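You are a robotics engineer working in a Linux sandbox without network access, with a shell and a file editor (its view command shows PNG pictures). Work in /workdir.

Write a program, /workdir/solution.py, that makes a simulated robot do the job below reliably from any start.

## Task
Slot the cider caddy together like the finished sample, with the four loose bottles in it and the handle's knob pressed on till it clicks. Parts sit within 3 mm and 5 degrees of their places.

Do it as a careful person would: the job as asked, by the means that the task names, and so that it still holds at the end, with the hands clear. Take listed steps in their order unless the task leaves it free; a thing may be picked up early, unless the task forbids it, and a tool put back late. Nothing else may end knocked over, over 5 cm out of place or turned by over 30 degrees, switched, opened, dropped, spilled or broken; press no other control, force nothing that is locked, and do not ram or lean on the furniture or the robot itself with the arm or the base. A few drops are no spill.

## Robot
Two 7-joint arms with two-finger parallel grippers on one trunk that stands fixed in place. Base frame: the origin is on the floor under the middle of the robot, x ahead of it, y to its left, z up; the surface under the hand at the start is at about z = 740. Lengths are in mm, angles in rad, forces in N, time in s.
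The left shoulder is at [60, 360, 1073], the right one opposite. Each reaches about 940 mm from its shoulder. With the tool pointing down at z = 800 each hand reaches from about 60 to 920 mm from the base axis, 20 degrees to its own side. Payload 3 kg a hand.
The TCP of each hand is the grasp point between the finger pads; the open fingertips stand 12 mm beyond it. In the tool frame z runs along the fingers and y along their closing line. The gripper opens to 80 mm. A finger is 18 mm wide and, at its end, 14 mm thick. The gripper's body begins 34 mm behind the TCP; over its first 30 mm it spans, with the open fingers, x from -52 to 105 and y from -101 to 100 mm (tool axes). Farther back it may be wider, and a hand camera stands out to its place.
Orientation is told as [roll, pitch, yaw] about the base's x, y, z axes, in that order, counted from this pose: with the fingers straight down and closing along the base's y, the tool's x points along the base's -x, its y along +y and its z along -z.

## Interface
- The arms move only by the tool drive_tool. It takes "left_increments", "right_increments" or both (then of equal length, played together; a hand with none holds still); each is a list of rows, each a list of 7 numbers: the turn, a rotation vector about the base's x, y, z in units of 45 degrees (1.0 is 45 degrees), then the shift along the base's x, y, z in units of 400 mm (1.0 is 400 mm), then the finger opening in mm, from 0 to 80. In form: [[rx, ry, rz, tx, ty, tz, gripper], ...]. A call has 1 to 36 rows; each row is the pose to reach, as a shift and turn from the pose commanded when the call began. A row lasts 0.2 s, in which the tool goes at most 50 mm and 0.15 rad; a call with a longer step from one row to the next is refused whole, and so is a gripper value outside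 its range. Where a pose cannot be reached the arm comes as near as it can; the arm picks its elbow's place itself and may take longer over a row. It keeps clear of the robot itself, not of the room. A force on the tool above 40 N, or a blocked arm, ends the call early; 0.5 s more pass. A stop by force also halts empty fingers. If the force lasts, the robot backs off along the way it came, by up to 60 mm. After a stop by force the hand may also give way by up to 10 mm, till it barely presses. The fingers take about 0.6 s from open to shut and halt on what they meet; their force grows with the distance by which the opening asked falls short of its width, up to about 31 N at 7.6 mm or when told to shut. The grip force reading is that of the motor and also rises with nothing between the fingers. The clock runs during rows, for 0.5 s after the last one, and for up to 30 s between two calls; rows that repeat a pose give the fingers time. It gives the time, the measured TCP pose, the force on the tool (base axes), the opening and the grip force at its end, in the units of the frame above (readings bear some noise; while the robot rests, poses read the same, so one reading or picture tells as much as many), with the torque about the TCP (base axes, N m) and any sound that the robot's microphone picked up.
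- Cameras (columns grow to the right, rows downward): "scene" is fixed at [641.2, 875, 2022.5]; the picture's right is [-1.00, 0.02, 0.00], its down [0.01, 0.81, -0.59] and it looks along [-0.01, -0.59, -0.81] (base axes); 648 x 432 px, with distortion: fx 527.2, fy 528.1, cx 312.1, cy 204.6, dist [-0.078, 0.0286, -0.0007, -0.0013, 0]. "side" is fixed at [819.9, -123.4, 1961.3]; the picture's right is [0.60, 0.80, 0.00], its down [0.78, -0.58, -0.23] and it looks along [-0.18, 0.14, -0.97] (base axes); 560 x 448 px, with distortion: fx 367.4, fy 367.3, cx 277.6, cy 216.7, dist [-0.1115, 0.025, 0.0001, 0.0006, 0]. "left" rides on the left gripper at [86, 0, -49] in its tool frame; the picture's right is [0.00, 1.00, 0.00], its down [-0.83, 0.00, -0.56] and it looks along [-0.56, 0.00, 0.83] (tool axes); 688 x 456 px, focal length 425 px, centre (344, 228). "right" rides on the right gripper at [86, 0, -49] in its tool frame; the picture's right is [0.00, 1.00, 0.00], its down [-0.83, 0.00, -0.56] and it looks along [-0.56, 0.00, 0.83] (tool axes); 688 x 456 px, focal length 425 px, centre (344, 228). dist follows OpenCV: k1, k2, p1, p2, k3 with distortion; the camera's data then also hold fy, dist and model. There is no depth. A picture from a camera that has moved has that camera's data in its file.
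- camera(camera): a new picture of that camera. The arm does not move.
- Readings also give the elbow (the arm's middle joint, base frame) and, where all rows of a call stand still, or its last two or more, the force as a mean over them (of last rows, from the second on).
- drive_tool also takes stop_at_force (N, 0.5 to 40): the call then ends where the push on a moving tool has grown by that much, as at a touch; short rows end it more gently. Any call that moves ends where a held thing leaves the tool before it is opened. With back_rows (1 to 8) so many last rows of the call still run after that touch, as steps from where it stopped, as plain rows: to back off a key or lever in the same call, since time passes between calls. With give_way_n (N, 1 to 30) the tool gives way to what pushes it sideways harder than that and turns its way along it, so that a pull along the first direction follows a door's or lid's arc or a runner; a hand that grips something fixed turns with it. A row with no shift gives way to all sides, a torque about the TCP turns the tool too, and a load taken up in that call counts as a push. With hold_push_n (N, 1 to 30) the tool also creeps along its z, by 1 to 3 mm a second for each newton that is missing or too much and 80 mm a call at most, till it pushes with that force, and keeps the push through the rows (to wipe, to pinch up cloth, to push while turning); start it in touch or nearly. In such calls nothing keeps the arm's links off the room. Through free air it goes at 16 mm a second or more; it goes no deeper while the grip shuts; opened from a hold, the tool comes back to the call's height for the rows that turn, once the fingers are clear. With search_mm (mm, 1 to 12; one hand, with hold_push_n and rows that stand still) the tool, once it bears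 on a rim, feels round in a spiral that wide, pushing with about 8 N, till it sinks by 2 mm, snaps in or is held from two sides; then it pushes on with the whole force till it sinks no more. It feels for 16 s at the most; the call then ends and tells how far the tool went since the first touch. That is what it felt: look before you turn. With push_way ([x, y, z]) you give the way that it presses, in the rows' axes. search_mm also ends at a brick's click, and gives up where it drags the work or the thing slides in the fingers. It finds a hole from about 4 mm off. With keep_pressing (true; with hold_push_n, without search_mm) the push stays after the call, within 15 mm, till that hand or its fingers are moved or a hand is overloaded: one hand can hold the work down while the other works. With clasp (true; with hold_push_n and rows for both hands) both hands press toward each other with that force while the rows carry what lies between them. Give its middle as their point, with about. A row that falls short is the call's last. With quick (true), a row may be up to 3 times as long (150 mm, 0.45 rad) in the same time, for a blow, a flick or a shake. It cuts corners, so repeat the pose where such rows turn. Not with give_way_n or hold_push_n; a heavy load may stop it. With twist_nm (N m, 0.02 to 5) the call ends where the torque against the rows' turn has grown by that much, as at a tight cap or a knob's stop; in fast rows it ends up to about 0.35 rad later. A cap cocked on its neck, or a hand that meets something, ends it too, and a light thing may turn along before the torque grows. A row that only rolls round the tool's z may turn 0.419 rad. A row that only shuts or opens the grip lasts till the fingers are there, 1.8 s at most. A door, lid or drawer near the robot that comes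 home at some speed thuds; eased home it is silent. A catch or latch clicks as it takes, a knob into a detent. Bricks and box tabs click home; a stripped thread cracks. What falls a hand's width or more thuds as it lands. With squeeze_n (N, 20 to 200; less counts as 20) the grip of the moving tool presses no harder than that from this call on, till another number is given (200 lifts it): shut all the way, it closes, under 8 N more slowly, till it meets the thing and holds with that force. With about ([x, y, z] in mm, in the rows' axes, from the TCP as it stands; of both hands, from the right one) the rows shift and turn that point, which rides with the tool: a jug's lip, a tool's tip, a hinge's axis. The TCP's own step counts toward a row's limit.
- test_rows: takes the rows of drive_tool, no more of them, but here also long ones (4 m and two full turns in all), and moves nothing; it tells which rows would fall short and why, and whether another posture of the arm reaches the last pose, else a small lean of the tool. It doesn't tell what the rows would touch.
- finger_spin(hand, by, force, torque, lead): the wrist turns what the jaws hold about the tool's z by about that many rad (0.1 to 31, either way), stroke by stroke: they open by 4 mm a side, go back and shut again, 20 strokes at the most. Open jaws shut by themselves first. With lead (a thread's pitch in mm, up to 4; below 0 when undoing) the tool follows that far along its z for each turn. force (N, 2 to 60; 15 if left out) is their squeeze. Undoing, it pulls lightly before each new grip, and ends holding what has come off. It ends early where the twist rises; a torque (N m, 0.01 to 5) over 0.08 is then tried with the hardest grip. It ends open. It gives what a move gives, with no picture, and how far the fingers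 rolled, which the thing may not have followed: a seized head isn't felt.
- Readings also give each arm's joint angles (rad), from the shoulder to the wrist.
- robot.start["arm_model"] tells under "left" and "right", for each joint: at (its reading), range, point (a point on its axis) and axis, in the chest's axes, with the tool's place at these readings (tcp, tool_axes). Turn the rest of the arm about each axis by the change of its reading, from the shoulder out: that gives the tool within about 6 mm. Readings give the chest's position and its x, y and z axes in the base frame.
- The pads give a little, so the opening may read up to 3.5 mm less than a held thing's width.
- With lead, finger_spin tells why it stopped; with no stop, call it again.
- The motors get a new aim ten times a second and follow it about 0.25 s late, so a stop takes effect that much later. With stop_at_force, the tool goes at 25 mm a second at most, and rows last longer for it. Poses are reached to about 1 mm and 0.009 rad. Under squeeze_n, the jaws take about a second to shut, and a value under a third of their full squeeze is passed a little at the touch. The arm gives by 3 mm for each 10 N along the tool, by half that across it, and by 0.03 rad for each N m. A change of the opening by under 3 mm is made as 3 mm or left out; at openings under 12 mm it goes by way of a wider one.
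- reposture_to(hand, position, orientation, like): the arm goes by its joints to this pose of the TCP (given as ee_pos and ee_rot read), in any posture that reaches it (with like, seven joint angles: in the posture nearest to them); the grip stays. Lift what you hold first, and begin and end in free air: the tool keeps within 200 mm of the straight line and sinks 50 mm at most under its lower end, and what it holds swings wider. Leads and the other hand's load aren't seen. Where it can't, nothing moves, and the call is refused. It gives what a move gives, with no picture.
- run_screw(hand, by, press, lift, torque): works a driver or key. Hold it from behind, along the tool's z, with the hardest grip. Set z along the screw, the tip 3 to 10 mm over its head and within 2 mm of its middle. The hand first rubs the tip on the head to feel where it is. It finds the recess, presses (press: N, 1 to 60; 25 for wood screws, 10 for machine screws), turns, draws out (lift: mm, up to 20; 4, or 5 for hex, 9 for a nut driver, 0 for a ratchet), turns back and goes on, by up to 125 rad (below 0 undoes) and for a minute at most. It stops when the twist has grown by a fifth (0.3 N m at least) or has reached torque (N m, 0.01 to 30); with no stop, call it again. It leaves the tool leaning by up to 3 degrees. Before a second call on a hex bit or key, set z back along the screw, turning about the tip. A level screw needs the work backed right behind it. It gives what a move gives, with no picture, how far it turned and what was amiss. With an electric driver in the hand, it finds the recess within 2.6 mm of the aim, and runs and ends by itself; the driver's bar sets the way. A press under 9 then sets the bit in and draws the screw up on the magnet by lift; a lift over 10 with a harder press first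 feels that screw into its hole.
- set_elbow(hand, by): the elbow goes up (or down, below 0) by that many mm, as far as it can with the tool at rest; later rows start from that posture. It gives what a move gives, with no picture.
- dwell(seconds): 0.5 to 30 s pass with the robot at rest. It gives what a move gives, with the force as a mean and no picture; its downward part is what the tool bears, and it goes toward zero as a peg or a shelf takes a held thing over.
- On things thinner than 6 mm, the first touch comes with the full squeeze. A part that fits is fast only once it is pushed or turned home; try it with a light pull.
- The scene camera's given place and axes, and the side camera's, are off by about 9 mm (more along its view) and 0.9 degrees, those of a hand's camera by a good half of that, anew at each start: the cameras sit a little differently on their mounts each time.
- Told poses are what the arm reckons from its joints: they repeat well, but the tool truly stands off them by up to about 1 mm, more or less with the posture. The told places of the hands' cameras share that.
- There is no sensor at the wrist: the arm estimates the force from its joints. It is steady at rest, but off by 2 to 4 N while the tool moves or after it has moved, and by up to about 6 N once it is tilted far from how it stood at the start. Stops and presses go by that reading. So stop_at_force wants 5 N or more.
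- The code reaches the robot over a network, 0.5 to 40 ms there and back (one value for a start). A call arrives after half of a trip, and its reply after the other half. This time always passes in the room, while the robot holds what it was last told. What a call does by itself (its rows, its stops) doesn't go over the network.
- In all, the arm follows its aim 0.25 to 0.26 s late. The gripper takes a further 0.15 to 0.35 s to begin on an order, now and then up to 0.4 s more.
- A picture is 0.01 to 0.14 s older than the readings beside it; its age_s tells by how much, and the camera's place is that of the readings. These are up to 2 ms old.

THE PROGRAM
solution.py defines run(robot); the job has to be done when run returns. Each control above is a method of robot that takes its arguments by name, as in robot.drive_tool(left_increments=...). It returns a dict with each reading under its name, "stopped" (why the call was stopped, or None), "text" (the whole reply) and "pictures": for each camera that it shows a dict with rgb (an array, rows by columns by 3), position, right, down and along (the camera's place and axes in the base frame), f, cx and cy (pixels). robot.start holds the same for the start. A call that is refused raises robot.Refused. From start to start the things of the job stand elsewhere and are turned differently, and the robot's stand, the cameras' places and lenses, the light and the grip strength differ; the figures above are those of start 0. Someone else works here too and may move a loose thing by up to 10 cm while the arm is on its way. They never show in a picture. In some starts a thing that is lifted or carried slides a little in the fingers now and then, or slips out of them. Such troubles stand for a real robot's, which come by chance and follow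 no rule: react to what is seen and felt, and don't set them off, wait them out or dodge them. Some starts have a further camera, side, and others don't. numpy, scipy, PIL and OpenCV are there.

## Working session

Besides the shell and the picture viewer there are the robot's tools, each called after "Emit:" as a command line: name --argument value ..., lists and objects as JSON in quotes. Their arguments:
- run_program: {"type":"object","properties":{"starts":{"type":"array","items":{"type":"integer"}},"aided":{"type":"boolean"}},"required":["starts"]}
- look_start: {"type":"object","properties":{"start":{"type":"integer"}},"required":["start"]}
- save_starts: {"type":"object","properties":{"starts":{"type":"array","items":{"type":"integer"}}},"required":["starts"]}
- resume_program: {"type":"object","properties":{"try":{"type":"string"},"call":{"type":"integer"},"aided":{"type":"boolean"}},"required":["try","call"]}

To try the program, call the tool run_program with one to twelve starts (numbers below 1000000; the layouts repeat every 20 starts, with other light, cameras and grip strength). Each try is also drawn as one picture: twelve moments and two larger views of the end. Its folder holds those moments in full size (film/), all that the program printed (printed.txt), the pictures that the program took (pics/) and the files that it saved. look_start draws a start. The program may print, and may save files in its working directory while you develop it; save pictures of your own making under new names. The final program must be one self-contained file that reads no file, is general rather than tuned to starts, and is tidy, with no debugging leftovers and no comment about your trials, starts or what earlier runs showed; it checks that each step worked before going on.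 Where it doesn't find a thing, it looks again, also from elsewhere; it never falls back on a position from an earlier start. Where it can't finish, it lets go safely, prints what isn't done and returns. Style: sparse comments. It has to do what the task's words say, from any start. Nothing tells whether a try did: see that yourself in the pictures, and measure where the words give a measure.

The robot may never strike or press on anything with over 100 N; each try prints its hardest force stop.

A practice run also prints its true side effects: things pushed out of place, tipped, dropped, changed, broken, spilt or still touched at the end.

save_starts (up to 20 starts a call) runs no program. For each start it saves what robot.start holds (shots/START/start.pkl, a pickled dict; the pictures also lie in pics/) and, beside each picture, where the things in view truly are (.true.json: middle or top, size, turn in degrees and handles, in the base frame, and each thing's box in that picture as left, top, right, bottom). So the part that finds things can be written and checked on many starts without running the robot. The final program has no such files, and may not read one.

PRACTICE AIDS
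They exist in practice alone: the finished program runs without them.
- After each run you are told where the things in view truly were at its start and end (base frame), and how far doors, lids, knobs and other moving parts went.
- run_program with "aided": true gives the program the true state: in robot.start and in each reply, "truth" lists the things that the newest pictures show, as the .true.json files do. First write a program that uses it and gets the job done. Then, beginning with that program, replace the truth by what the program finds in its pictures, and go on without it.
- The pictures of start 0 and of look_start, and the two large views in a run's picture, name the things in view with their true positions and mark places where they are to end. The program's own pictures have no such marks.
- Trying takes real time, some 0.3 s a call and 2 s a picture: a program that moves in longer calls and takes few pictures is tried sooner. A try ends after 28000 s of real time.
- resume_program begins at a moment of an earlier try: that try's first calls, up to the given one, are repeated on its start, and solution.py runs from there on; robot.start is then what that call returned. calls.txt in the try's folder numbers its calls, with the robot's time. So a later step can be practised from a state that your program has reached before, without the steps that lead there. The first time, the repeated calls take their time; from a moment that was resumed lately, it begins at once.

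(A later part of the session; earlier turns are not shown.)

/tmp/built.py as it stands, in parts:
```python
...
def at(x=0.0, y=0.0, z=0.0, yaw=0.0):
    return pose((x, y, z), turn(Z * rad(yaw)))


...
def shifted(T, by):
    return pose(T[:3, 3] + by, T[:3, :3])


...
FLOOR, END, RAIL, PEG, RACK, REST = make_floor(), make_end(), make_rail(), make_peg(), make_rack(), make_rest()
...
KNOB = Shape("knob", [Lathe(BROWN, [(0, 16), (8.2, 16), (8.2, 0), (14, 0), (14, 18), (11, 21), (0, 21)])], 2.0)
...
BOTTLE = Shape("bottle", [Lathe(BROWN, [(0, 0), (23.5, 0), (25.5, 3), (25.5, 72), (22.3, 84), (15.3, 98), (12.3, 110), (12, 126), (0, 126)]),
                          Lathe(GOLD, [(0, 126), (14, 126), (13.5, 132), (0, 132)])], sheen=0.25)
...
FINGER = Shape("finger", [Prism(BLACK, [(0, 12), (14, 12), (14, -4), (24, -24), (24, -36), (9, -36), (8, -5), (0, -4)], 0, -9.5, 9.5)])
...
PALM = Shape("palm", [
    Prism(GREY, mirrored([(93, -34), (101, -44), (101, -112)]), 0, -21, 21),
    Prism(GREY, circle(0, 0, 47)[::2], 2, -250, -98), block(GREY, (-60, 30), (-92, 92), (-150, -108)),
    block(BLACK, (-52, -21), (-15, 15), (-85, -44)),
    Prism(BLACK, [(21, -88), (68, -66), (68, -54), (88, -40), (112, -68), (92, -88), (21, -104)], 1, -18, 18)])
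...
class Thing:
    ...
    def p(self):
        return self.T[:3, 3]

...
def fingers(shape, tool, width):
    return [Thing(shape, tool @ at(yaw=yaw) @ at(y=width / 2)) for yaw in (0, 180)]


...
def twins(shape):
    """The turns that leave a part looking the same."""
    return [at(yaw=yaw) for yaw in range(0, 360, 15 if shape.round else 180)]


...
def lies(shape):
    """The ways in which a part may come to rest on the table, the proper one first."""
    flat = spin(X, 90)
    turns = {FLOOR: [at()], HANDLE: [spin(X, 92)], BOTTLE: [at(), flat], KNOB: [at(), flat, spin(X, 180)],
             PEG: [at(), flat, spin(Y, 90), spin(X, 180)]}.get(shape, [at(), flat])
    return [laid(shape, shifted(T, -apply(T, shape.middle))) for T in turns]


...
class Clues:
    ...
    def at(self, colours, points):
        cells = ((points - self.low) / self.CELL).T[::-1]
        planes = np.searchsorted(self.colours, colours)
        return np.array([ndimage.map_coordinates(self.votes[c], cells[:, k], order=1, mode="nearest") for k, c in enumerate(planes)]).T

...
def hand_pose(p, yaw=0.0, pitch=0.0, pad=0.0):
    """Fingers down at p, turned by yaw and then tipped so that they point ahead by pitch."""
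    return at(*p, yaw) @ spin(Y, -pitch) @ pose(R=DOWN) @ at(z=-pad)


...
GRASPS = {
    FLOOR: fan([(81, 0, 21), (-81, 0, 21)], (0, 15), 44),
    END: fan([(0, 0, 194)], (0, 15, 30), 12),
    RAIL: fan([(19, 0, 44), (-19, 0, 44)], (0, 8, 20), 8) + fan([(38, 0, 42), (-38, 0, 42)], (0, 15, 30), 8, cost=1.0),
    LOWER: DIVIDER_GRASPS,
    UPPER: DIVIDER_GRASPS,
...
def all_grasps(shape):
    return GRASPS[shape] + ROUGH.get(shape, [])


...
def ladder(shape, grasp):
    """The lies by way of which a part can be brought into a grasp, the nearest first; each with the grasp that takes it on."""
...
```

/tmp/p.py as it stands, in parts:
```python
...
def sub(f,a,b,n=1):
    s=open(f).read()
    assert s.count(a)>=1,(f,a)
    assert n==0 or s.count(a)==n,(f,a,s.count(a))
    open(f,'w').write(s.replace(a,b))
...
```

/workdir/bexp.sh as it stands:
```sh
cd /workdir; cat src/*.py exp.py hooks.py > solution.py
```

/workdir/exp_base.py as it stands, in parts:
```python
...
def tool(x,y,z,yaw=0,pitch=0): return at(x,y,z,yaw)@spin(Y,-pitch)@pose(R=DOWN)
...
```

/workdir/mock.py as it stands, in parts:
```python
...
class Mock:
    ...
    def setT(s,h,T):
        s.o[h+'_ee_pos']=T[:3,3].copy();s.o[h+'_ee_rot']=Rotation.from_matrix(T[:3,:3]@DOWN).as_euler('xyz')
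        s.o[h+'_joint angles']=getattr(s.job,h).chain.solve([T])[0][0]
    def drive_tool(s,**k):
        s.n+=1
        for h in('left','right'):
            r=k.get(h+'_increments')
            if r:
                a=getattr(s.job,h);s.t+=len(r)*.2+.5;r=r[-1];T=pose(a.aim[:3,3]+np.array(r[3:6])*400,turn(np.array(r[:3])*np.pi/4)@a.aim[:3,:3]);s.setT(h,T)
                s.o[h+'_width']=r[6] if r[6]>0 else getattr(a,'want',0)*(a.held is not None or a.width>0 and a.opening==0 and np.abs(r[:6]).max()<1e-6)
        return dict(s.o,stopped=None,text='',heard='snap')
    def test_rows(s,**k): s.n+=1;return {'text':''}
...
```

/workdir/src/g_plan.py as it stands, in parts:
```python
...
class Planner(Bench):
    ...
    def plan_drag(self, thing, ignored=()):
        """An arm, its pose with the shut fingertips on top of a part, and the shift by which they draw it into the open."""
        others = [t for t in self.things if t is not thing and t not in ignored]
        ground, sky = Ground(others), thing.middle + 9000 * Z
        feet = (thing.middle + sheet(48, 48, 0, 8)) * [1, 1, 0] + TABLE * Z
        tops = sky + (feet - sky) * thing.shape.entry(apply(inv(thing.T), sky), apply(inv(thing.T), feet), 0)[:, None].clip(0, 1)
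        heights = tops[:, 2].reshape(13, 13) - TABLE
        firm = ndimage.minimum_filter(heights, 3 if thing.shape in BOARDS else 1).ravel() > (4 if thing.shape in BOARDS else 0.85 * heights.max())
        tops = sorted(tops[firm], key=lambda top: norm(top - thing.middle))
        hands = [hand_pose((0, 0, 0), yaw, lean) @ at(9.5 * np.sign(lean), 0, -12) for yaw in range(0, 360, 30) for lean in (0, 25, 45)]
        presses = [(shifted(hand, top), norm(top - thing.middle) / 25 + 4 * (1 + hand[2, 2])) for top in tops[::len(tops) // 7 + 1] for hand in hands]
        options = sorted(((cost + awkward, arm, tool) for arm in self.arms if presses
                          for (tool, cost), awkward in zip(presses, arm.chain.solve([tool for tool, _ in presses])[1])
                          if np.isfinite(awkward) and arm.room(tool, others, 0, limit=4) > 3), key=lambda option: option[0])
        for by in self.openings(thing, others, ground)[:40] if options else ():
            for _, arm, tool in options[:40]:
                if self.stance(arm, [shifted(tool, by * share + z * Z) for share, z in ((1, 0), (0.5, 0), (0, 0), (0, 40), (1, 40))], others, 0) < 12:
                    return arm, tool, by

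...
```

```bash
cd /workdir && cat src/b_parts.py src/d_search.py
```

```text
# ---------------------------------------------------------------- the kit (origins: middle of the foot)

GREY, WOOD, BLUE, GREEN, BROWN, GOLD, BLACK = range(7)
SHOULDER, BOARD_TOP = 65.9, 28.0
END_X, PEG_X, RAIL_Y, RAIL_Z, HOLE_Z, CELL = 72.3, 88.9, 69.2, 50.0, 180.0, 34.8


def make_floor():
    half = [(110, -22), (110, 22), (SHOULDER, 22), (SHOULDER, 64)]
    outline = [(SHOULDER, -64), (SHOULDER, -22)] + half
    holes = [rectangle(s * 78.1, s * 99.6, -6.6, 6.6) for s in (1, -1)]
    solids = [Prism(WOOD, mirrored(outline), 2, 16, BOARD_TOP, holes)]
    for s in (1, -1):
        solids.append(block(WOOD, (s * 42, s * 58), (-60, 60), (0, 16)))
        solids.append(Prism(WOOD, [(s * 110, -22), (s * 116, -18), (s * 116, 18), (s * 110, 22)], 2, 18.5, 25.5))
    return Shape("floor", solids)


def make_end():
    half = [(88, 0), (88, 100), (76, 100), (73.9, 96), (73.9, 75), (64.7, 75), (64.7, 96), (22.3, 190), (13.3, 202.3)]
    return Shape("end", [Prism(BLUE, mirrored(half), 1, -6, 6, [rectangle(-22.7, 22.7, 15.4, 28.6), circle(0, HOLE_Z, 8.6)])])


def make_rail():
    half = [(65.5, 0), (65.5, 25), (79.1, 25), (79.1, 0), (98, 0), (98, 50)]
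    return Shape("rail", [Prism(GREEN, mirrored(half), 1, -4, 4)])


def make_divider(name, flip):
    half = [(63, 0), (63, 60), (7, 60), (4.6, 56), (4.6, 30)]
    return Shape(name, [Prism(WOOD, [(u, 60 - v if flip else v) for u, v in mirrored(half)], 1, -4, 4)])


def make_peg():
    half = [(4, 0), (6, 5), (6, 25), (12.9, 25), (12.9, 52)]
    return Shape("peg", [Prism(BROWN, mirrored(half), 1, -10, 10)], 2.0)


def make_rack():
    walls = [(-75, -59.5), (-50.5, -4.5), (4.5, 48.5), (61.5, 75)]
    return Shape("rack", [block(BROWN, (-50, 50), (-75, 75), (0, 8))] + [block(BROWN, (-50, 50), w, (8, 28)) for w in walls])


def make_rest():
    posts = [block(WOOD, (x - 6, x + 6), (s * 8.8, s * 22), (5, 25)) for x in (-55, 55) for s in (1, -1)]
    return Shape("rest", [block(WOOD, (-70, 70), (-22, 22), (0, 5))] + posts)


FLOOR, END, RAIL, PEG, RACK, REST = make_floor(), make_end(), make_rail(), make_peg(), make_rack(), make_rest()
LOWER, UPPER = make_divider("lower divider", False), make_divider("upper divider", True)
HOLDER = Shape("holder", [Prism(WOOD, rectangle(-60, 60, -25, 25), 2, 0, 30,
                                [rectangle(x - 11, x + 11, -6.6, 6.6) for x in (-30, 30)])])
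KNOB = Shape("knob", [Lathe(BROWN, [(0, 16), (8.2, 16), (8.2, 0), (14, 0), (14, 18), (11, 21), (0, 21)])], 2.0)
HANDLE = Shape("handle", [Lathe(BROWN, [(0, 0), (11, 0), (14, 3), (14, 15.8), (0, 15.8)]),
                          Lathe(WOOD, [(0, 15.8), (8, 15.8), (8, 182), (5, 187), (0, 187)])], 2.5)
BOTTLE = Shape("bottle", [Lathe(BROWN, [(0, 0), (23.5, 0), (25.5, 3), (25.5, 72), (22.3, 84), (15.3, 98), (12.3, 110), (12, 126), (0, 126)]),
                          Lathe(GOLD, [(0, 126), (14, 126), (13.5, 132), (0, 132)])], sheen=0.25)

# The gripper, in the tool frame. A finger's pad lies at y = 0; BLIND is the room it may hide from the hand's camera.
FINGER = Shape("finger", [Prism(BLACK, [(0, 12), (14, 12), (14, -4), (24, -24), (24, -36), (9, -36), (8, -5), (0, -4)], 0, -9.5, 9.5)])
BLIND = Shape("blind", [Prism(BLACK, [(-1, 13.5), (16, 13.5), (17, -4), (27, -24), (27, -40), (-1, -40)], 0, -11, 11)])
PALM = Shape("palm", [
    Prism(GREY, mirrored([(93, -34), (101, -44), (101, -112)]), 0, -21, 21),
    Prism(GREY, circle(0, 0, 47)[::2], 2, -250, -98), block(GREY, (-60, 30), (-92, 92), (-150, -108)),
    block(BLACK, (-52, -21), (-15, 15), (-85, -44)),
    Prism(BLACK, [(21, -88), (68, -66), (68, -54), (88, -40), (112, -68), (92, -88), (21, -104)], 1, -18, 18)])
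PAD = 4.0
LENS = pose((86, 0, -48), turn([0, 0, np.pi / 2]) @ turn([-rad(34.2), 0, 0]))


# ---------------------------------------------------------------- searching

ROOM = (370, 1120), (-680, 680)
RESTING = spread(15, 0.3, 0.5, 8)


class Template:
    """Points in and round some parts (shape, pose) as they rest, sorted by height and colour."""

    def __init__(self, parts, period=180, lowest=2.0, play=spread(0.01, 0.01)):
        self.parts, self.period, self.play = parts, period, play
        things = [Thing(shape, T) for shape, T in parts]
        points = np.concatenate([apply(t.T, t.shape.hull) for t in things])
        low, high = points.min(0), points.max(0)
        self.reach = norm(points[:, :2], axis=1).max() + 15
        self.layers = []
        random = np.random.default_rng(0)
        foot = max(low[2] + 2, lowest)
        for z in np.linspace(foot, high[2] - 2.5, int(np.clip((high[2] - foot) / 6, 2, 7))):
            grid = np.stack(np.meshgrid(*(np.arange(low[k] - 12, high[k] + 12, 1.5) for k in (0, 1)), [z]), -1).reshape(-1, 3)
            solids = [(solid.colour, solid.distance(apply(inv(t.T), grid))) for t in things for solid in t.shape.solids]
            nearest = np.min([d for _, d in solids], 0)
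            for colour in {c for c, _ in solids}:
                own = np.min([d for c, d in solids if c == colour], 0)
                inner, outer = grid[(own < -1) & (own > -14), :2], grid[(own < 11) & (nearest > 5), :2]
                if len(inner) > 8:
                    self.layers.append((z, colour, *(random.permutation(p)[:40] for p in (inner, outer))))


def standing(shape):
    return Template([(shape, at())], 0 if shape.round else 180, {BOTTLE: 80, PEG: 20, FLOOR: 20}.get(shape, 6))


def unexplained(views, known):
    return [~view.cover(list(known) + view.hands, 2) for view in views]


def level_to_picture(view, xs, ys, z):
    """The homography from the cells of a level plane to the pixels of a view."""
    plane = np.array([[xs[1] - xs[0], 0, xs[0]], [0, ys[1] - ys[0], ys[0]], [0, 0, z], [0, 0, 1]])
    K = np.array([[view.f[0], 0, view.centre[0]], [0, view.f[1], view.centre[1]], [0, 0, 1]])
    return K @ (inv(view.T) @ plane)[:3]


def evidence(views, masks, z, colour, xs, ys):
    """How much the views agree that this colour lies at each cell of a level plane."""
    sums = np.zeros((len(ys), len(xs), 2), np.float32)
    for view, free in zip(views, masks):
        H = level_to_picture(view, xs, ys, z)
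        votes = cv2.merge([(view.shade(colour) - view.shade(GREY)) * free, free.astype(np.float32)])
        ahead = H[2, 0] * np.arange(len(xs)) + H[2, 1] * np.arange(len(ys))[:, None] + H[2, 2] > 30
        sums += ahead[..., None] * cv2.warpPerspective(votes, H, (len(xs), len(ys)), flags=cv2.INTER_LINEAR | cv2.WARP_INVERSE_MAP)
    return sums[..., 0] / (sums[..., 1] + 0.5)


def search(template, views, known, area=ROOM, count=4, cell=3.0):
    """The likeliest places (score, pose on the table) of a template, leaving out what the known things explain."""
    rim = int(template.reach / cell) + 1
    xs, ys = (np.arange(low - rim * cell, high + rim * cell, cell) for low, high in area)
    free = unexplained(views, known)
    maps = [evidence(views, free, TABLE + z, colour, xs, ys) for z, colour, _, _ in template.layers]
    rows, columns = len(ys) - 2 * rim, len(xs) - 2 * rim
    best, best_yaw = np.full((rows, columns), -9, np.float32), np.zeros((rows, columns))
    for yaw in np.arange(0, template.period or 1, np.clip(500 / template.reach, 4, 15)):
        R, score = at(yaw=yaw)[:2, :2], np.zeros((rows, columns), np.float32)
        for layer, (_, _, inner, outer) in zip(maps, template.layers):
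            for points, weight in ((inner, 1.0), (outer, -0.4)):
                part = np.zeros_like(score)
                for i, j in np.round(points @ R.T / cell).astype(int) + rim:
                    part += layer[j:j + rows, i:i + columns]
                score += part * np.float32(weight / max(len(points), 1) / len(maps))
        best_yaw[score > best] = yaw
        best = np.maximum(best, score)
    peaks = np.argwhere((best == ndimage.maximum_filter(best, 11)) & (best > 0.1))
    peaks = sorted(peaks, key=lambda cell_: -best[tuple(cell_)])[:count]
    return [(best[j, i], at(xs[i + rim], ys[j + rim], TABLE, best_yaw[j, i])) for j, i in peaks]


def table_outline(views, known):
    """The table top as a convex polygon."""
    xs, ys = np.arange(300, 1300, 4.0), np.arange(-800, 800, 4.0)
    grey = evidence(views, unexplained(views, known), TABLE, GOLD, xs, ys) < -0.45
    labels, _ = ndimage.label(ndimage.binary_opening(grey, iterations=4))
    rows, columns = np.nonzero(labels == np.argmax(np.bincount(labels.ravel())[1:]) + 1)
    return cv2.convexHull(np.c_[xs[columns], ys[rows]].astype(np.float32))[:, 0]


def inset(outline, points):
    """How far points lie inside the table's edge."""
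    inward = unit(np.roll(outline, -1, 0) - outline)[:, ::-1] * [-1, 1]
    inward *= np.sign(np.sum((outline.mean(0) - outline) * inward, 1))[:, None]
    return (points[..., :2] @ inward.T - np.sum(outline * inward, 1)).min(-1)


# ---------------------------------------------------------------- finding a part that lies anyhow

def twins(shape):
    """The turns that leave a part looking the same."""
    return [at(yaw=yaw) for yaw in range(0, 360, 15 if shape.round else 180)]


def nearest_twin(shape, T, like):
    """The same pose of a part, labelled so that it is turned as little as possible from like."""
    D = inv(T) @ like
    yaw = np.degrees(np.arctan2(D[1, 0] - D[0, 1], D[0, 0] + D[1, 1]))
    return T @ at(yaw=yaw if shape.round else 180 * round(yaw / 180))


def swing(a, b):
    """The least turn that takes the direction a to b."""
    axis = np.cross(unit(a), unit(b))
    return turn(unit(axis) * np.arctan2(norm(axis), unit(a) @ unit(b)))


def laid(shape, T, height=0.0):
    return shifted(T, Z * (height - apply(T, shape.points)[:, 2].min()))


def lies(shape):
    """The ways in which a part may come to rest on the table, the proper one first."""
    flat = spin(X, 90)
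    turns = {FLOOR: [at()], HANDLE: [spin(X, 92)], BOTTLE: [at(), flat], KNOB: [at(), flat, spin(X, 180)],
             PEG: [at(), flat, spin(Y, 90), spin(X, 180)]}.get(shape, [at(), flat])
    return [laid(shape, shifted(T, -apply(T, shape.middle))) for T in turns]


def settled(shape, T):
    """The nearest pose in which a part lies plainly on the table, if T is near one."""
    up = T[2, :3]
    rests = [(lie @ twin)[2, :3] for lie in lies(shape) for twin in twins(shape)]
    rest = max(rests, key=lambda rest: rest @ up)
    R = swing(T[:3, :3] @ rest, Z) @ T[:3, :3]
    result = laid(shape, pose(apply(T, shape.middle) - R @ shape.middle, R), TABLE)
    return result if rest @ up > np.cos(rad(12)) and abs(apply(result, shape.middle)[2] - apply(T, shape.middle)[2]) < 4 else None


def levelled(shape, T):
    """The same pose of a round part, labelled so that its y is level."""
    return T @ at(yaw=np.degrees(np.arctan2(T[2, 1], T[2, 0]))) if shape.round else T


def backdrop(view, known, outline):
    """For each pixel the depth of what is known to be there, and the colours that this may have."""
    pixels = np.stack(np.meshgrid(*(np.arange(1, n, 3) for n in view.size)), -1)
    eye, rays, things = view.T[:3, 3], view.rays(pixels).reshape(-1, 3), known + view.hands
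    depth = (TABLE - eye[2]) / np.minimum(rays[:, 2], -0.1)
    ends = eye + rays * depth[:, None]
    index, share = view.first(ends, things, 0)
    palette = [[any(solid.colour in (c, BLACK) for solid in t.shape.solids) for c in range(6)] for t in things] + [[False] * 6]
    colours = np.array(palette)[index] | ((index < 0) & (inset(outline, ends) < 8))[:, None]
    layers = [cv2.dilate(layer.reshape(pixels.shape[:2]).astype(np.float32), None) for layer in (-depth * share, *colours.T)]
    layers = [cv2.resize(layer, tuple(view.size), interpolation=cv2.INTER_NEAREST) for layer in layers]
    return -layers[0], layers[1:]


class Clues:
    """How much the views speak for something unknown of each colour, at each cell of the space over an area."""
    CELL, LEVELS = 3.0, 80

    def __init__(self, colours, views, known, outline, area):
        xs, ys = (np.arange(*span, self.CELL, dtype=np.float32) for span in area)
        self.colours, self.low = colours, np.array([xs[0], ys[0], TABLE - self.CELL / 2])
        self.votes = np.full((len(colours), self.LEVELS, len(ys), len(xs)), -1, np.float32)
        images = []
        for view in views:
            depth, expected = backdrop(view, known, outline)
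            images.append(cv2.merge([depth] + [view.shade(c) * (1.7 - 0.8 * expected[c]) - 0.7 for c in colours]))
        for k in range(1, self.LEVELS - 1):
            total, count = 0, 0.7
            for view, image in zip(views, images):
                H = level_to_picture(view, xs, ys, self.low[2] + k * self.CELL)
                layer = cv2.warpPerspective(image, H, (len(xs), len(ys)), flags=cv2.INTER_NEAREST | cv2.WARP_INVERSE_MAP)
                depth = H[2, 0] * np.arange(len(xs)) + H[2, 1] * np.arange(len(ys))[:, None] + H[2, 2]
                seen = ((depth > 30) & (depth < layer[..., 0] + 2))[..., None]
                total, count = total + layer[..., 1:] * seen, count + seen
            self.votes[:, k] = np.moveaxis(total / count, -1, 0)

    def at(self, colours, points):
        cells = ((points - self.low) / self.CELL).T[::-1]
        planes = np.searchsorted(self.colours, colours)
        return np.array([ndimage.map_coordinates(self.votes[c], cells[:, k], order=1, mode="nearest") for k, c in enumerate(planes)]).T

    def likely_poses(self, shape, hunches, count=8, swarm=2400):
        """The hunches (poses) with their scores, and poses that fit the clues, found by letting a swarm of guesses climb."""
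        random = np.random.default_rng(0)
        outward = unit(shape.n1 + shape.n2)
        inner, outer = shape.points - 3 * outward, shape.points + 7 * outward
        own, free = (random.permutation(np.flatnonzero(ok))[:n] for ok, n in ((shape.distance(inner) < -1, 60), (shape.distance(outer) > 5, 30)))
        points, colours = np.r_[inner[own], outer[free]] - shape.middle, shape.colours[np.r_[own, free]]

        def score(R, p):
            votes = self.at(colours, points @ R.transpose(0, 2, 1) + p[:, None])
            return votes[:, :len(own)].mean(1) - 0.3 * votes[:, len(own):].clip(0).mean(1)

        given = [(score(T[None, :3, :3], apply(T, shape.middle)[None])[0], T) for T in hunches]
        main = self.votes[self.colours.index(np.bincount(colours).argmax())]
        cells = np.argwhere(main > 0.05)
        if not len(cells):
            return given
        odds = main[tuple(cells.T)].astype(float) ** 4
        starts = self.low + self.CELL * random.choice(cells, swarm, p=odds / odds.sum())[:, ::-1]
        rests = np.array(lies(shape))[random.integers(len(lies(shape)), size=swarm)]
        R = Rotation.from_rotvec(random.uniform(0, 2 * np.pi, (swarm, 1)) * Z).as_matrix() @ rests[:, :3, :3]
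        R[::3] = Rotation.from_quat(random.normal(size=(len(R[::3]), 4))).as_matrix()
        p = starts - (R @ points[random.integers(len(own), size=swarm), :, None])[..., 0]
        p[1::3, 2] = TABLE + (rests[:, 2, 3] + rests[:, 2, :3] @ shape.middle)[1::3]
        scores = score(R, p)
        for stride in np.geomspace(4 + shape.radius / 5, 1, 90):
            step = random.normal(size=(swarm, 6)) * stride * (random.random((swarm, 6)) < 0.5)
            tried = Rotation.from_rotvec(step[:, 3:] / shape.radius * 1.5).as_matrix() @ R, p + step[:, :3]
            new = score(*tried)
            better = new > scores
            R[better], p[better], scores[better] = tried[0][better], tried[1][better], new[better]
        found = []
        for k in np.argsort(-scores)[:swarm // 4]:
            T = pose(p[k] - R[k] @ shape.middle, R[k])
            if len(found) < count and all(np.any(np.array(gap(nearest_twin(shape, T, other), other)) > (10, 20)) for _, other in found):
                found.append((scores[k], T))
        return given + found
```

```bash
cd /workdir && cat src/f_bench.py hooks.py p.py sum.sh t.py; cat src/z_note.py
```

```text
# ---------------------------------------------------------------- the table and what stands on it

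ASSEMBLED = (
    [(FLOOR, at())] + [(END, at(s * END_X, 0, 0, 90)) for s in (1, -1)] + [(RAIL, at(0, s * RAIL_Y, RAIL_Z)) for s in (1, -1)]
    + [(LOWER, at(z=BOARD_TOP)), (UPPER, at(z=BOARD_TOP, yaw=90))] + [(PEG, at(s * PEG_X, 0, 3, 90)) for s in (1, -1)]
    + [(BOTTLE, at(s * CELL, t * CELL, BOARD_TOP)) for s in (1, -1) for t in (1, -1)]
    + [(HANDLE, at(END_X + 22, 0, HOLE_Z) @ spin(Y, -90)), (KNOB, at(-END_X - 6.1, 0, HOLE_Z) @ spin(Y, -90))])
STOPS = [((560, 450), 0, 75, 480), ((660, 430), 60, 58, 500), ((820, 470), 0, 55, 520), ((760, 430), -70, 62, 500),
         ((900, 220), -25, 62, 470), ((820, 60), -15, 55, 520), ((560, 60), 0, 75, 480), ((620, 0), -90, 55, 500),
         ((500, 250), -165, 66, 480)]
MORE_STOPS = [((520, 480), 110, 65, 470), ((640, 560), 30, 70, 470), ((880, 420), 15, 70, 430), ((760, 250), 0, 80, 450),
              ((540, 250), -60, 70, 460)]
FIXED = spread(0.01, 0.01)
SLACK = spread(0.5, 0.05)


def racked(divider):
    return [(RACK, at()), (divider, at(0, -55, 8)), (RAIL, at(z=8)), (END, at(0, 55, 8))]


def merit(quality, things):
    """The share of these things' outlines that was found; thin evidence counts for less."""
    return sum(quality[t][0] * quality[t][1] for t in things) / (sum(quality[t][1] for t in things) + 12)


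class Bench:
    def __init__(self, robot):
        self.things = []
        self.arms = self.left, self.right = Arm(robot, "left", self.things), Arm(robot, "right", self.things)
        self.left.other, self.right.other = self.right, self.left
        self.sample, self.outline = [], None

    def loose(self, shape):
        return [t for t in self.things if t.shape is shape and t not in self.sample]

    def tour(self, stops):
        views = []
        for arm in self.arms:
            arm.other.park()
            for (x, y), yaw, elevation, distance in stops:
                try:
                    arm.travel(viewpoint((x, y * arm.sign, TABLE), yaw * arm.sign, elevation, distance), 80)
                except NoWay:
                    continue
                views.append(arm.snap())
            arm.park()
        return views

    def best_match(self, templates, views, area=ROOM, count=3, but=()):
        """Searches for the templates; returns (merit, things) of the likeliest place."""
        known = [t for t in self.things if t not in but]
        places = [(score, template, T) for template in templates for score, T in search(template, views, known, area, count)]
        places.sort(key=lambda place: -place[0])
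        best = 0.0, 0.0, []
        for score, template, T in places[:count]:
            if score < places[0][0] - 0.2:
                break
            for yaw in (0, 90) if template.parts[0][0] is PEG else (0,):
                things = [Thing(shape, T @ at(yaw=yaw) @ local) for shape, local in template.parts]
                seen = [t for t in things if len(things) < 5 or t.shape in (END, RAIL)]
                quality = fit({t: template.play for t in seen}, views, known + things, (12, 7, 4, 2), [(things, T, RESTING)])
                if not any(a.shape is b.shape and norm(a.middle - b.middle) < 20 for a in things for b in known):
                    best = max(best, (merit(quality, seen) + score, merit(quality, seen), things), key=lambda b: b[0])
        return best[1:]

    def calibrate(self, views, reaches):
        things = [t for shape in (FLOOR, END, RAIL, HOLDER) for t in self.loose(shape)]
        free = {t: RESTING if t.shape in (FLOOR, HOLDER) else spread(3, 2, 0.5) for t in things}
        return fit(free, views, self.things, reaches, mounts=[arm.mount for arm in self.arms], slack={v: SLACK for v in views})

    def survey(self):
        """Finds every part, and learns from them how the two cameras sit."""
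        for arm in self.arms:
            arm.move(shifted(arm.T, Z * max(0, 1100 - arm.T[2, 3])))
        views = self.tour(STOPS)
        spare = [MORE_STOPS]
        places = search(Template([(FLOOR, at())], lowest=20), views, [])
        self.things += [Thing(FLOOR, T) for _, T in places[:1]]
        if not self.things or merit(self.calibrate(views, (18, 12, 8, 5, 3, 2)), self.things) < 0.5:
            raise Trouble("the caddy's floor was not found")
        self.sample = self.best_match([Template(ASSEMBLED, lowest=40)], views)[1]
        self.things += self.sample
        wanted = [("rack", [Template(racked(divider), 360, 16, spread(1, 1.5, 0.3))]) for divider in (LOWER, UPPER)]
        wanted += [("peg holder", [Template([(HOLDER, at())], lowest=12)]),
                   ("handle", [Template([(REST, at()), (HANDLE, at(93.5, 0, 24) @ spin(Y, -90))], 360, 18, spread(2, 1, 2))])]
        wanted += [(shape.name, [standing(shape)]) for shape in (BOTTLE,) * 4 + (PEG, PEG, KNOB)]
        for name, templates in wanted:
            share, things = self.best_match(templates, views)
            if share < 0.4 and spare:
                views += self.tour(spare.pop())
                share, things = self.best_match(templates, views)
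            if share < 0.3:
                raise Trouble(f"a {name} was not found")
            self.things += things
        self.sort_dividers(views)
        self.outline = table_outline(views, self.things)
        for arm in self.arms:
            close = []
            for _ in range(3):
                close.append(self.glance(arm, self.loose(FLOOR), 230, unlike=close))
            views += close
            arm.park()
        self.calibrate(views, (4, 2, 2))

    def sort_dividers(self, views):
        """Tells the two dividers apart by where their slots open."""
        pair = self.loose(LOWER) + self.loose(UPPER)
        shares = []
        for divider in pair:
            trials = [Thing(shape, divider.T) for shape in (LOWER, UPPER)]
            others = [t for t in self.things if t is not divider]
            lower, upper = (fit({t: spread(1, 1)}, views, others, (2,))[t][0] for t in trials)
            shares.append(lower - upper)
        for divider, shape in zip(pair if shares[0] > shares[1] else pair[::-1], (LOWER, UPPER)):
            divider.shape = shape

    def outlooks(self, arm, focus, distance, facing=None, unlike=(), keep_off=()):
        """Tool poses from which this arm's camera shows the things in focus well, the best first."""
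        points = np.concatenate([apply(t.T, t.shape.hull[::max(1, len(t.shape.hull) // 24)]) for t in focus])
        target = (points.min(0) + points.max(0)) / 2
        poses = [viewpoint(target, yaw, elevation, distance * farther)
                 for yaw in range(-180, 180, 20) for elevation in (32, 46, 60, 76) for farther in (1, 1.3, 1.7)]
        q, cost = arm.chain.solve(poses)
        for k, T in enumerate(poses):
            eye = T @ LENS
            cost[k] += 1.5 * (norm(eye[:3, 3] - target) / distance - 1) + gap(arm.T, T)[0] / 1000 + abs(arm.chain.twist(T) - arm.chain.twist(arm.T)) / 300
            cost[k] += sum(4 * ramp(eye[:3, 2] @ view.T[:3, 2], 0.4, 1) for view in unlike)
            cost[k] += 0 if facing is None else 2.5 * (1 - abs(eye[:3, 2] @ facing))
        things = [t for t in self.things if t is not arm.held]
        others = [t for t in things if t not in focus] + arm.other.body()[:3]
        good = []
        for k in np.argsort(cost)[:np.isfinite(cost).sum()]:
            if len(good) > 2 and cost[k] > sorted(good)[2][0]:
                break
            eye = Eye(poses[k], arm.mount, fingers(BLIND, poses[k], 80))
            seen = np.mean(eye.inside(eye.project(points), 10) & (eye.first(points, others + eye.hands, 3)[0] < 0))
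            if len(good) > 2 and cost[k] + 6 * (1 - seen) > sorted(good)[2][0]:
                continue
            if (seen > 0.3 and arm.room(poses[k], things, 80, q=q[k], limit=36) > 35 and arm.apart(poses[k], q[k], 80) > 50
                    and all(arm.apart(poses[k], q[k], 80, their=state) > 50 for state in keep_off)):
                good.append((cost[k] + 6 * (1 - seen), k))
        return [poses[k] for _, k in sorted(good)]

    def approach(self, arm, focus, distance, **wishes):
        for T in self.outlooks(arm, focus, distance, **wishes):
            try:
                return arm.travel(T, 80)
            except NoWay:
                continue
        raise NoWay(f"the {arm.side} camera cannot get a view of the {focus[0].name}")

    def glance(self, arm, focus, distance, **wishes):
        self.approach(arm, focus, distance, **wishes)
        return arm.snap()


import pickle as _pk, time as _time, traceback as _tb
class _Log:
    def __init__(s,r): s._r=r; s.start=r.start; s.Refused=r.Refused; s.log=[('start',{},s._slim(r.start))]; s.pics=0
    def _slim(s,o): return {k:(v if k!='pictures' else {c:{a:b for a,b in p.items() if a!='rgb'} for c,p in v.items()}) for k,v in o.items()}
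    def __getattr__(s,n):
        def f(**k):
            try: o=getattr(s._r,n)(**k)
            except s.Refused as e:
                s.log.append((n,dict(k,why=str(e)),None)); raise
            s.log.append((n,k,s._slim(o)))
            if n=='camera': s.pics+=1
            elif n!='test_rows':
                ex=[(x+' '+str(o[x]))[:150] for x in o if not x.startswith(('left_','right_','chest')) and 'joints allow' not in x and x not in('stopped','text','time_s','truth','pictures','arm_model') and 'changed by as much' not in str(o[x])]
                if ex: note('  REPLY',len(s.log)-1,ex)
            return o
        return f
_SH={s.name:s for s in (FLOOR,END,RAIL,PEG,RACK,REST,LOWER,UPPER,HOLDER,KNOB,HANDLE,BOTTLE)}
def dump(b,tag):
    r=b.left.robot;ix=lambda t:None if t is None else b.things.index(t)
    _pk.dump(([(t.name,t.T) for t in b.things],{a.side:a.mount.T for a in b.arms},b.outline),open(tag+'.pkl','wb'))
    _pk.dump(dict(calls=len(r.log)-1+_BASE[0],start={k:r.start[k] for k in('arm_model','chest position','chest axes')},floor=ix(b.floor),site=b.site,laid=b.laid,inspected=b.inspected,
        slide=[(ix(t),T) for t,T in b.to_slide.items()],seats=[ix(s.thing) for s in b.seats],sample=[ix(t) for t in b.sample],
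        arms=[(a.aim,a.opening,a.T,a.width,a.q) for a in b.arms]),open(tag+'.meta','wb'))
_BASE=[0]
def restore(robot,state):
    (th,ms,ol),meta=state;_BASE[0]=meta['calls']
    robot.start={**meta['start'],**{k:v for k,v in robot.start.items() if k!='arm_model'}}
    for h in('left','right'): robot.start.setdefault(h+'_ee_pos',[0,0,0]);robot.start.setdefault(h+'_ee_rot',[0,0,0]);robot.start.setdefault(h+'_force',[0,0,0]);robot.start.setdefault(h+'_width',0);robot.start.setdefault(h+'_joint angles',[0]*7)
    b=Job(robot);b.things+=[Thing(_SH[n],np.array(T)) for n,T in th];b.outline=np.array(ol,np.float32);b.sample=[b.things[k] for k in meta['sample']]
    for a,(aim,op,T,w,q) in zip(b.arms,meta['arms']): a.mount.T=np.array(ms[a.side]);a.opening=op;a.aim=np.array(aim);a.T=np.array(T);a.width=w;a.q=np.array(q)
    b.floor=b.things[meta.get('floor') or 0];b.site=None if meta['site'] is None else np.array(meta['site']);b.laid=meta['laid'];b.inspected=meta['inspected']
    b.to_slide={b.things[k]:np.array(T) for k,T in meta['slide']}
    for s,k in zip(b.seats,meta['seats']): s.thing=None if k is None else b.things[k]
    return b
_advance=Job.advance;_STEP=[0]
def _adv(b):
    r=b.left.robot;_STEP[0]+=1
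    if not (b.left.held or b.right.held): dump(b,'s%02d'%_STEP[0])
    note('--- step',_STEP[0],'call',len(r.log)-1+_BASE[0],'pic',r.pics,'cpu',round(_time.process_time()))
    return _advance(b)
Job.advance=_adv
_snap=Arm.snap
def _sn(a):
    v=_snap(a);v.pic=a.robot.pics-1;return v
Arm.snap=_sn
_hunt=Handler.hunt;_HN=[0]
def _h(b,thing,views,area):
    _HN[0]+=1;note('hunt',_HN[0],thing.name,thing.middle,'pics',[v.pic for v in views],'call',len(b.left.robot.log)-1+_BASE[0])
    _pk.dump(dict(thing=(thing.name,thing.T),things=[(t.name,t.T) for t in b.things],pics=[v.pic for v in views],area=area,mounts={a.side:a.mount.T for a in b.arms},outline=b.outline,
        hunches=[b.goal(s) for s in b.open_seats() if s.shape is thing.shape]),open('h%02d.pkl'%_HN[0],'wb'))
    return _hunt(b,thing,views,area)
Handler.hunt=_h
_move=Arm.move;_DROPPED=set();_RNG=[None]
def _mv(a,*w,speed=36.0,opening=None):
    P=globals().get('INJECT',{})
    if a.held and speed==30 and a.held not in _DROPPED and P:
        if _RNG[0] is None: _RNG[0]=np.random.default_rng(int(_time.time()*1000)%2**31)
        _DROPPED.add(a.held)
        if _RNG[0].random()<P.get(a.held.shape,0):
            poses=a.paced(w,speed);k=int(_RNG[0].uniform(.05,1)*len(poses));t=a.held
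            if k>0: a.drive(poses[:k])
            note('INJECT',t.name,t.middle,'low',round(t.lowest-TABLE),'call',len(a.robot.log)-1+_BASE[0])
            a.held=None;a.opening=min(80,a.width+12);a.drive((poses[k:]+poses[-1:]*3)[:3])
            raise Slipped(t)
    return _move(a,*w,speed=speed,opening=opening)
Arm.move=_mv
_init=Trouble.__init__
def _tinit(s,*a):
    Exception.__init__(s,*a);note('  raise',*a,[f.name for f in _tb.extract_stack()[-7:-1]])
Trouble.__init__=_tinit
_run=run
def run(robot):
    r=_Log(robot);NOTE_FILE[0]=open('notes.txt','w')
    try: _run(r)
    except Exception: print(_tb.format_exc()[-900:])
    finally: _pk.dump(r.log,open('log.pkl','wb'))
import re
def sub(f,a,b,n=1):
    s=open(f).read()
    assert s.count(a)>=1,(f,a)
    assert n==0 or s.count(a)==n,(f,a,s.count(a))
    open(f,'w').write(s.replace(a,b))
def cut(f,a,b,new):
    s=open(f).read();i=s.index(a);j=s.index(b,i) if b else len(s)
    open(f,'w').write(s[:i]+new+s[j:])
G='/workdir/src/g_plan.py';H='/workdir/src/h_job.py';E_='/workdir/src/e_arm.py';F='/workdir/src/f_bench.py';D='/workdir/src/d_search.py';C='/workdir/src/c_vision.py';B='/workdir/src/b_parts.py';A='/workdir/src/a_geometry.py'
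grep -v -E "^(backed|centre|TROUBLE|/tmp|  reply|grip|touch|pushed|placed|no touch|press|inspect|click|site cost|watch|spot)" | awk '/^fill/{printf "%s:%s:%s ",substr($2,1,3),($3=="divider"?$4:$3),($3=="divider"?$5:$4);next}/^shift/{printf "[>%s %s %.1f] ",$2,$(NF-1),$NF;next}/^no watcher/{printf "(nw) ";next}/^=====/{printf "\n#%s ",$2;next}{print}' | cut -c1-420
from mock import *
import signal
class TO(BaseException): pass
def h(*a): raise TO('timeout')
signal.signal(signal.SIGALRM,h)
for s in map(int,sys.argv[1:]):
    j,r=mjob(s);t0=time.time()
    print('=====',s);signal.alarm(270)
    try: j.build()
    except (Trouble,Stuck,TO) as e:
        print("FAIL",e,[f.name for f in traceback.extract_tb(e.__traceback__)]);pickle.dump(([(t.name,t.T) for t in j.things],None,j.outline),open(f'/tmp/stuck{s}.pkl','wb'))
    print('cpu %.0f'%(time.time()-t0),max(HI+[0]),'calls',r.n,'t %.0f'%r.t,flush=True)
    HI.clear();cv2.imwrite(f'v/m{s}.png',top(j))


def note(*words):
    with np.printoptions(precision=2, suppress=True):
        print(*[np.array(w, float) if isinstance(w, tuple) else w for w in words], flush=True, file=NOTE_FILE[0])


NOTE_FILE = [None]
```

```bash
cd /workdir && cat > q.py <<'EOF'
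from p import *
sub(G,"at(9.5 * np.sign(lean), 0, -12)","at(-9.5 * np.sign(lean), 0, -12)")
sub('mock.py',"        return dict(s.o,stopped=None,text='',heard='snap')","""                if k.get('stop_at_force')==6 and a.held is None and r[6]==0 and r[5]<0: s.setT(h,shifted(T,3*Z));return dict(s.o,stopped='touch',text='')
        return dict(s.o,stopped=None,text='',heard='snap')""")
EOF
python3 q.py; sh bexp.sh; cat > e4.py <<'EOF'
from mock import *
for shape in (KNOB,PEG,BOTTLE):
  print(shape.name)
  for g in all_grasps(shape):
    out=[]
    for lie in lies(shape):
        T=min((lie@tw for tw in twins(shape)),key=lambda T:(T@g.T)[2,2]);tool=T@g.T
        out.append('%5.2f/%4.1f/%4.1f'%(tool[2,2],Thing(PALM,tool).lowest,min(p.lowest for p in fingers(FINGER,tool,g.opening))))
    if shape is KNOB: print(np.round(g.T[:3,3],1),np.round(g.T[:3,2],2),g.width,out)
  print([(np.round(T[2,:3],1),np.round(g.T[:3,2],2)) for T,g in ladder(shape,GRASPS[shape][0])])
for h in [hand_pose((0, 0, 0), 30, lean) @ at(-9.5 * np.sign(lean), 0, -12) for lean in (0,25,45)]: print(min(p.lowest for p in fingers(FINGER,h,0)))
EOF
python3 e4.py
```

```text
knob
[ 0.  0. 17.] [ 0.  0. -1.] 28 ['-1.00/51.0/ 5.0', '-0.00/-87.0/-35.0', ' 1.00/-246.0/-32.0']
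[-1.4  0.  18.8] [ 0.34  0.   -0.94] 28 ['-0.94/26.2/ 4.2', '-0.34/-18.4/ 2.3', ' 0.94/-248.6/-34.8']
[ 1.4  0.  18.8] [-0.34  0.   -0.94] 28 ['-0.94/42.3/ 4.2', '-0.34/-66.6/ 2.3', ' 0.94/-248.6/-34.8']
[-2.3  0.  18.3] [ 0.57  0.   -0.82] 28 ['-0.82/ 0.6/ 3.0', '-0.57/-1.1/ 1.6', ' 0.82/-228.8/-32.2']
[ 2.3  0.  18.3] [-0.57  0.   -0.82] 28 ['-0.82/24.5/ 3.0', '-0.57/-36.4/ 1.6', ' 0.82/-228.8/-32.2']
[-2.   0.  18.2] [ 0.74  0.   -0.67] 28 ['-0.67/-20.5/ 3.1', '-0.74/13.9/ 0.7', ' 0.67/-199.1/-28.3']
[ 4.   0.  18.2] [-0.74  0.   -0.67] 28 ['-0.67/ 9.0/ 3.1', '-0.74/-11.2/ 2.7', ' 0.67/-199.1/-28.3']
[-4.   0.  18.2] [ 0.74  0.   -0.67] 28 ['-0.67/-20.5/ 3.1', '-0.74/15.9/ 2.7', ' 0.67/-199.1/-28.3']
[ 2.   0.  18.2] [-0.74  0.   -0.67] 28 ['-0.67/ 9.0/ 3.1', '-0.74/-13.2/ 0.7', ' 0.67/-199.1/-28.3']
[-4.  0. 11.] [ 1.  0. -0.] 28 ['-0.00/-101.0/ 1.5', '-1.00/52.0/ 6.0', '-0.00/-50.0/ 0.5']
[-4.  0. 11.] [ 1.  0. -0.] 28 ['-0.00/-49.0/ 1.5', '-1.00/52.0/ 6.0', '-0.00/-102.0/ 0.5']
[-3.8  0.   9.6] [0.94 0.   0.34] 28 [' 0.34/-119.7/-11.6', '-0.94/25.2/ 3.2', '-0.34/-22.4/-1.7']
[-3.8  0.   9.6] [0.94 0.   0.34] 28 [' 0.34/-119.7/-11.6', '-0.94/41.3/ 3.2', '-0.34/-70.6/-1.7']
[-3.8  0.  12.4] [ 0.94  0.   -0.34] 28 ['-0.34/-69.6/-0.7', '-0.94/41.3/ 3.2', ' 0.34/-120.7/-12.6']
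[-3.8  0.  12.4] [ 0.94  0.   -0.34] 28 ['-0.34/-21.4/-0.7', '-0.94/25.2/ 3.2', ' 0.34/-120.7/-12.6']
[-3.7  0.   7.9] [0.77 0.   0.64] 28 [' 0.64/-188.5/-22.5', '-0.77/-8.2/ 2.4', '-0.64/ 1.6/-1.9']
[-3.7  0.   7.9] [0.77 0.   0.64] 28 [' 0.64/-188.5/-22.5', '-0.77/18.0/ 2.4', '-0.64/-29.0/-1.9']
[-3.7  0.  14.1] [ 0.77  0.   -0.64] 28 ['-0.64/-28.0/-0.9', '-0.77/18.0/ 2.4', ' 0.64/-189.5/-23.5']
[-3.7  0.  14.1] [ 0.77  0.   -0.64] 28 ['-0.64/ 2.6/-0.9', '-0.77/-8.2/ 2.4', ' 0.64/-189.5/-23.5']
[ 0.  -4.  10.5] [ 0.  1. -0.] 21 ['-0.00/-90.5/-35.0', '-1.00/52.0/ 6.0', '-0.00/-90.5/-35.0']
[ 0.  -4.  10.5] [ 0.  1. -0.] 21 ['-0.00/-90.5/-35.0', '-1.00/52.0/ 6.0', '-0.00/-90.5/-35.0']
[-0.  0.  4.] [0. 0. 1.] 28 [' 1.00/-246.0/-32.0', '-0.00/-98.0/ 4.5', '-1.00/51.0/ 5.0']
[-1.4  0.   4.2] [0.34 0.   0.94] 28 [' 0.94/-246.6/-32.8', '-0.34/-66.6/ 2.3', '-0.94/40.3/ 2.2']
[1.4 0.  4.2] [-0.34  0.    0.94] 28 [' 0.94/-246.6/-32.8', '-0.34/-18.4/ 2.3', '-0.94/24.2/ 2.2']
[-2.   0.   2.8] [0.74 0.   0.67] 28 [' 0.67/-199.1/-28.3', '-0.74/-13.2/ 0.7', '-0.67/ 9.0/ 3.1']
[4.  0.  2.8] [-0.74  0.    0.67] 28 [' 0.67/-199.1/-28.3', '-0.74/15.9/ 2.7', '-0.67/-20.5/ 3.1']
[-4.   0.   2.8] [0.74 0.   0.67] 28 [' 0.67/-199.1/-28.3', '-0.74/-11.2/ 2.7', '-0.67/ 9.0/ 3.1']
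[2.  0.  2.8] [-0.74  0.    0.67] 28 [' 0.67/-199.1/-28.3', '-0.74/13.9/ 0.7', '-0.67/-20.5/ 3.1']
[(array([0., 0., 1.]), array([ 0.,  0., -1.]))]
peg
[(array([0., 0., 1.]), array([ 0.,  0., -1.])), (array([ 0., -1.,  0.]), array([ 0.  ,  0.94, -0.34])), (array([-1.,  0.,  0.]), array([ 0.94,  0.  , -0.34])), (array([ 0.,  0., -1.]), array([0.94, 0.  , 0.34]))]
bottle
[(array([0., 0., 1.]), array([ 0.,  0., -1.])), (array([-1., -0.,  0.]), array([ 0.91,  0.  , -0.42]))]
0.0
0.0
0.0
```

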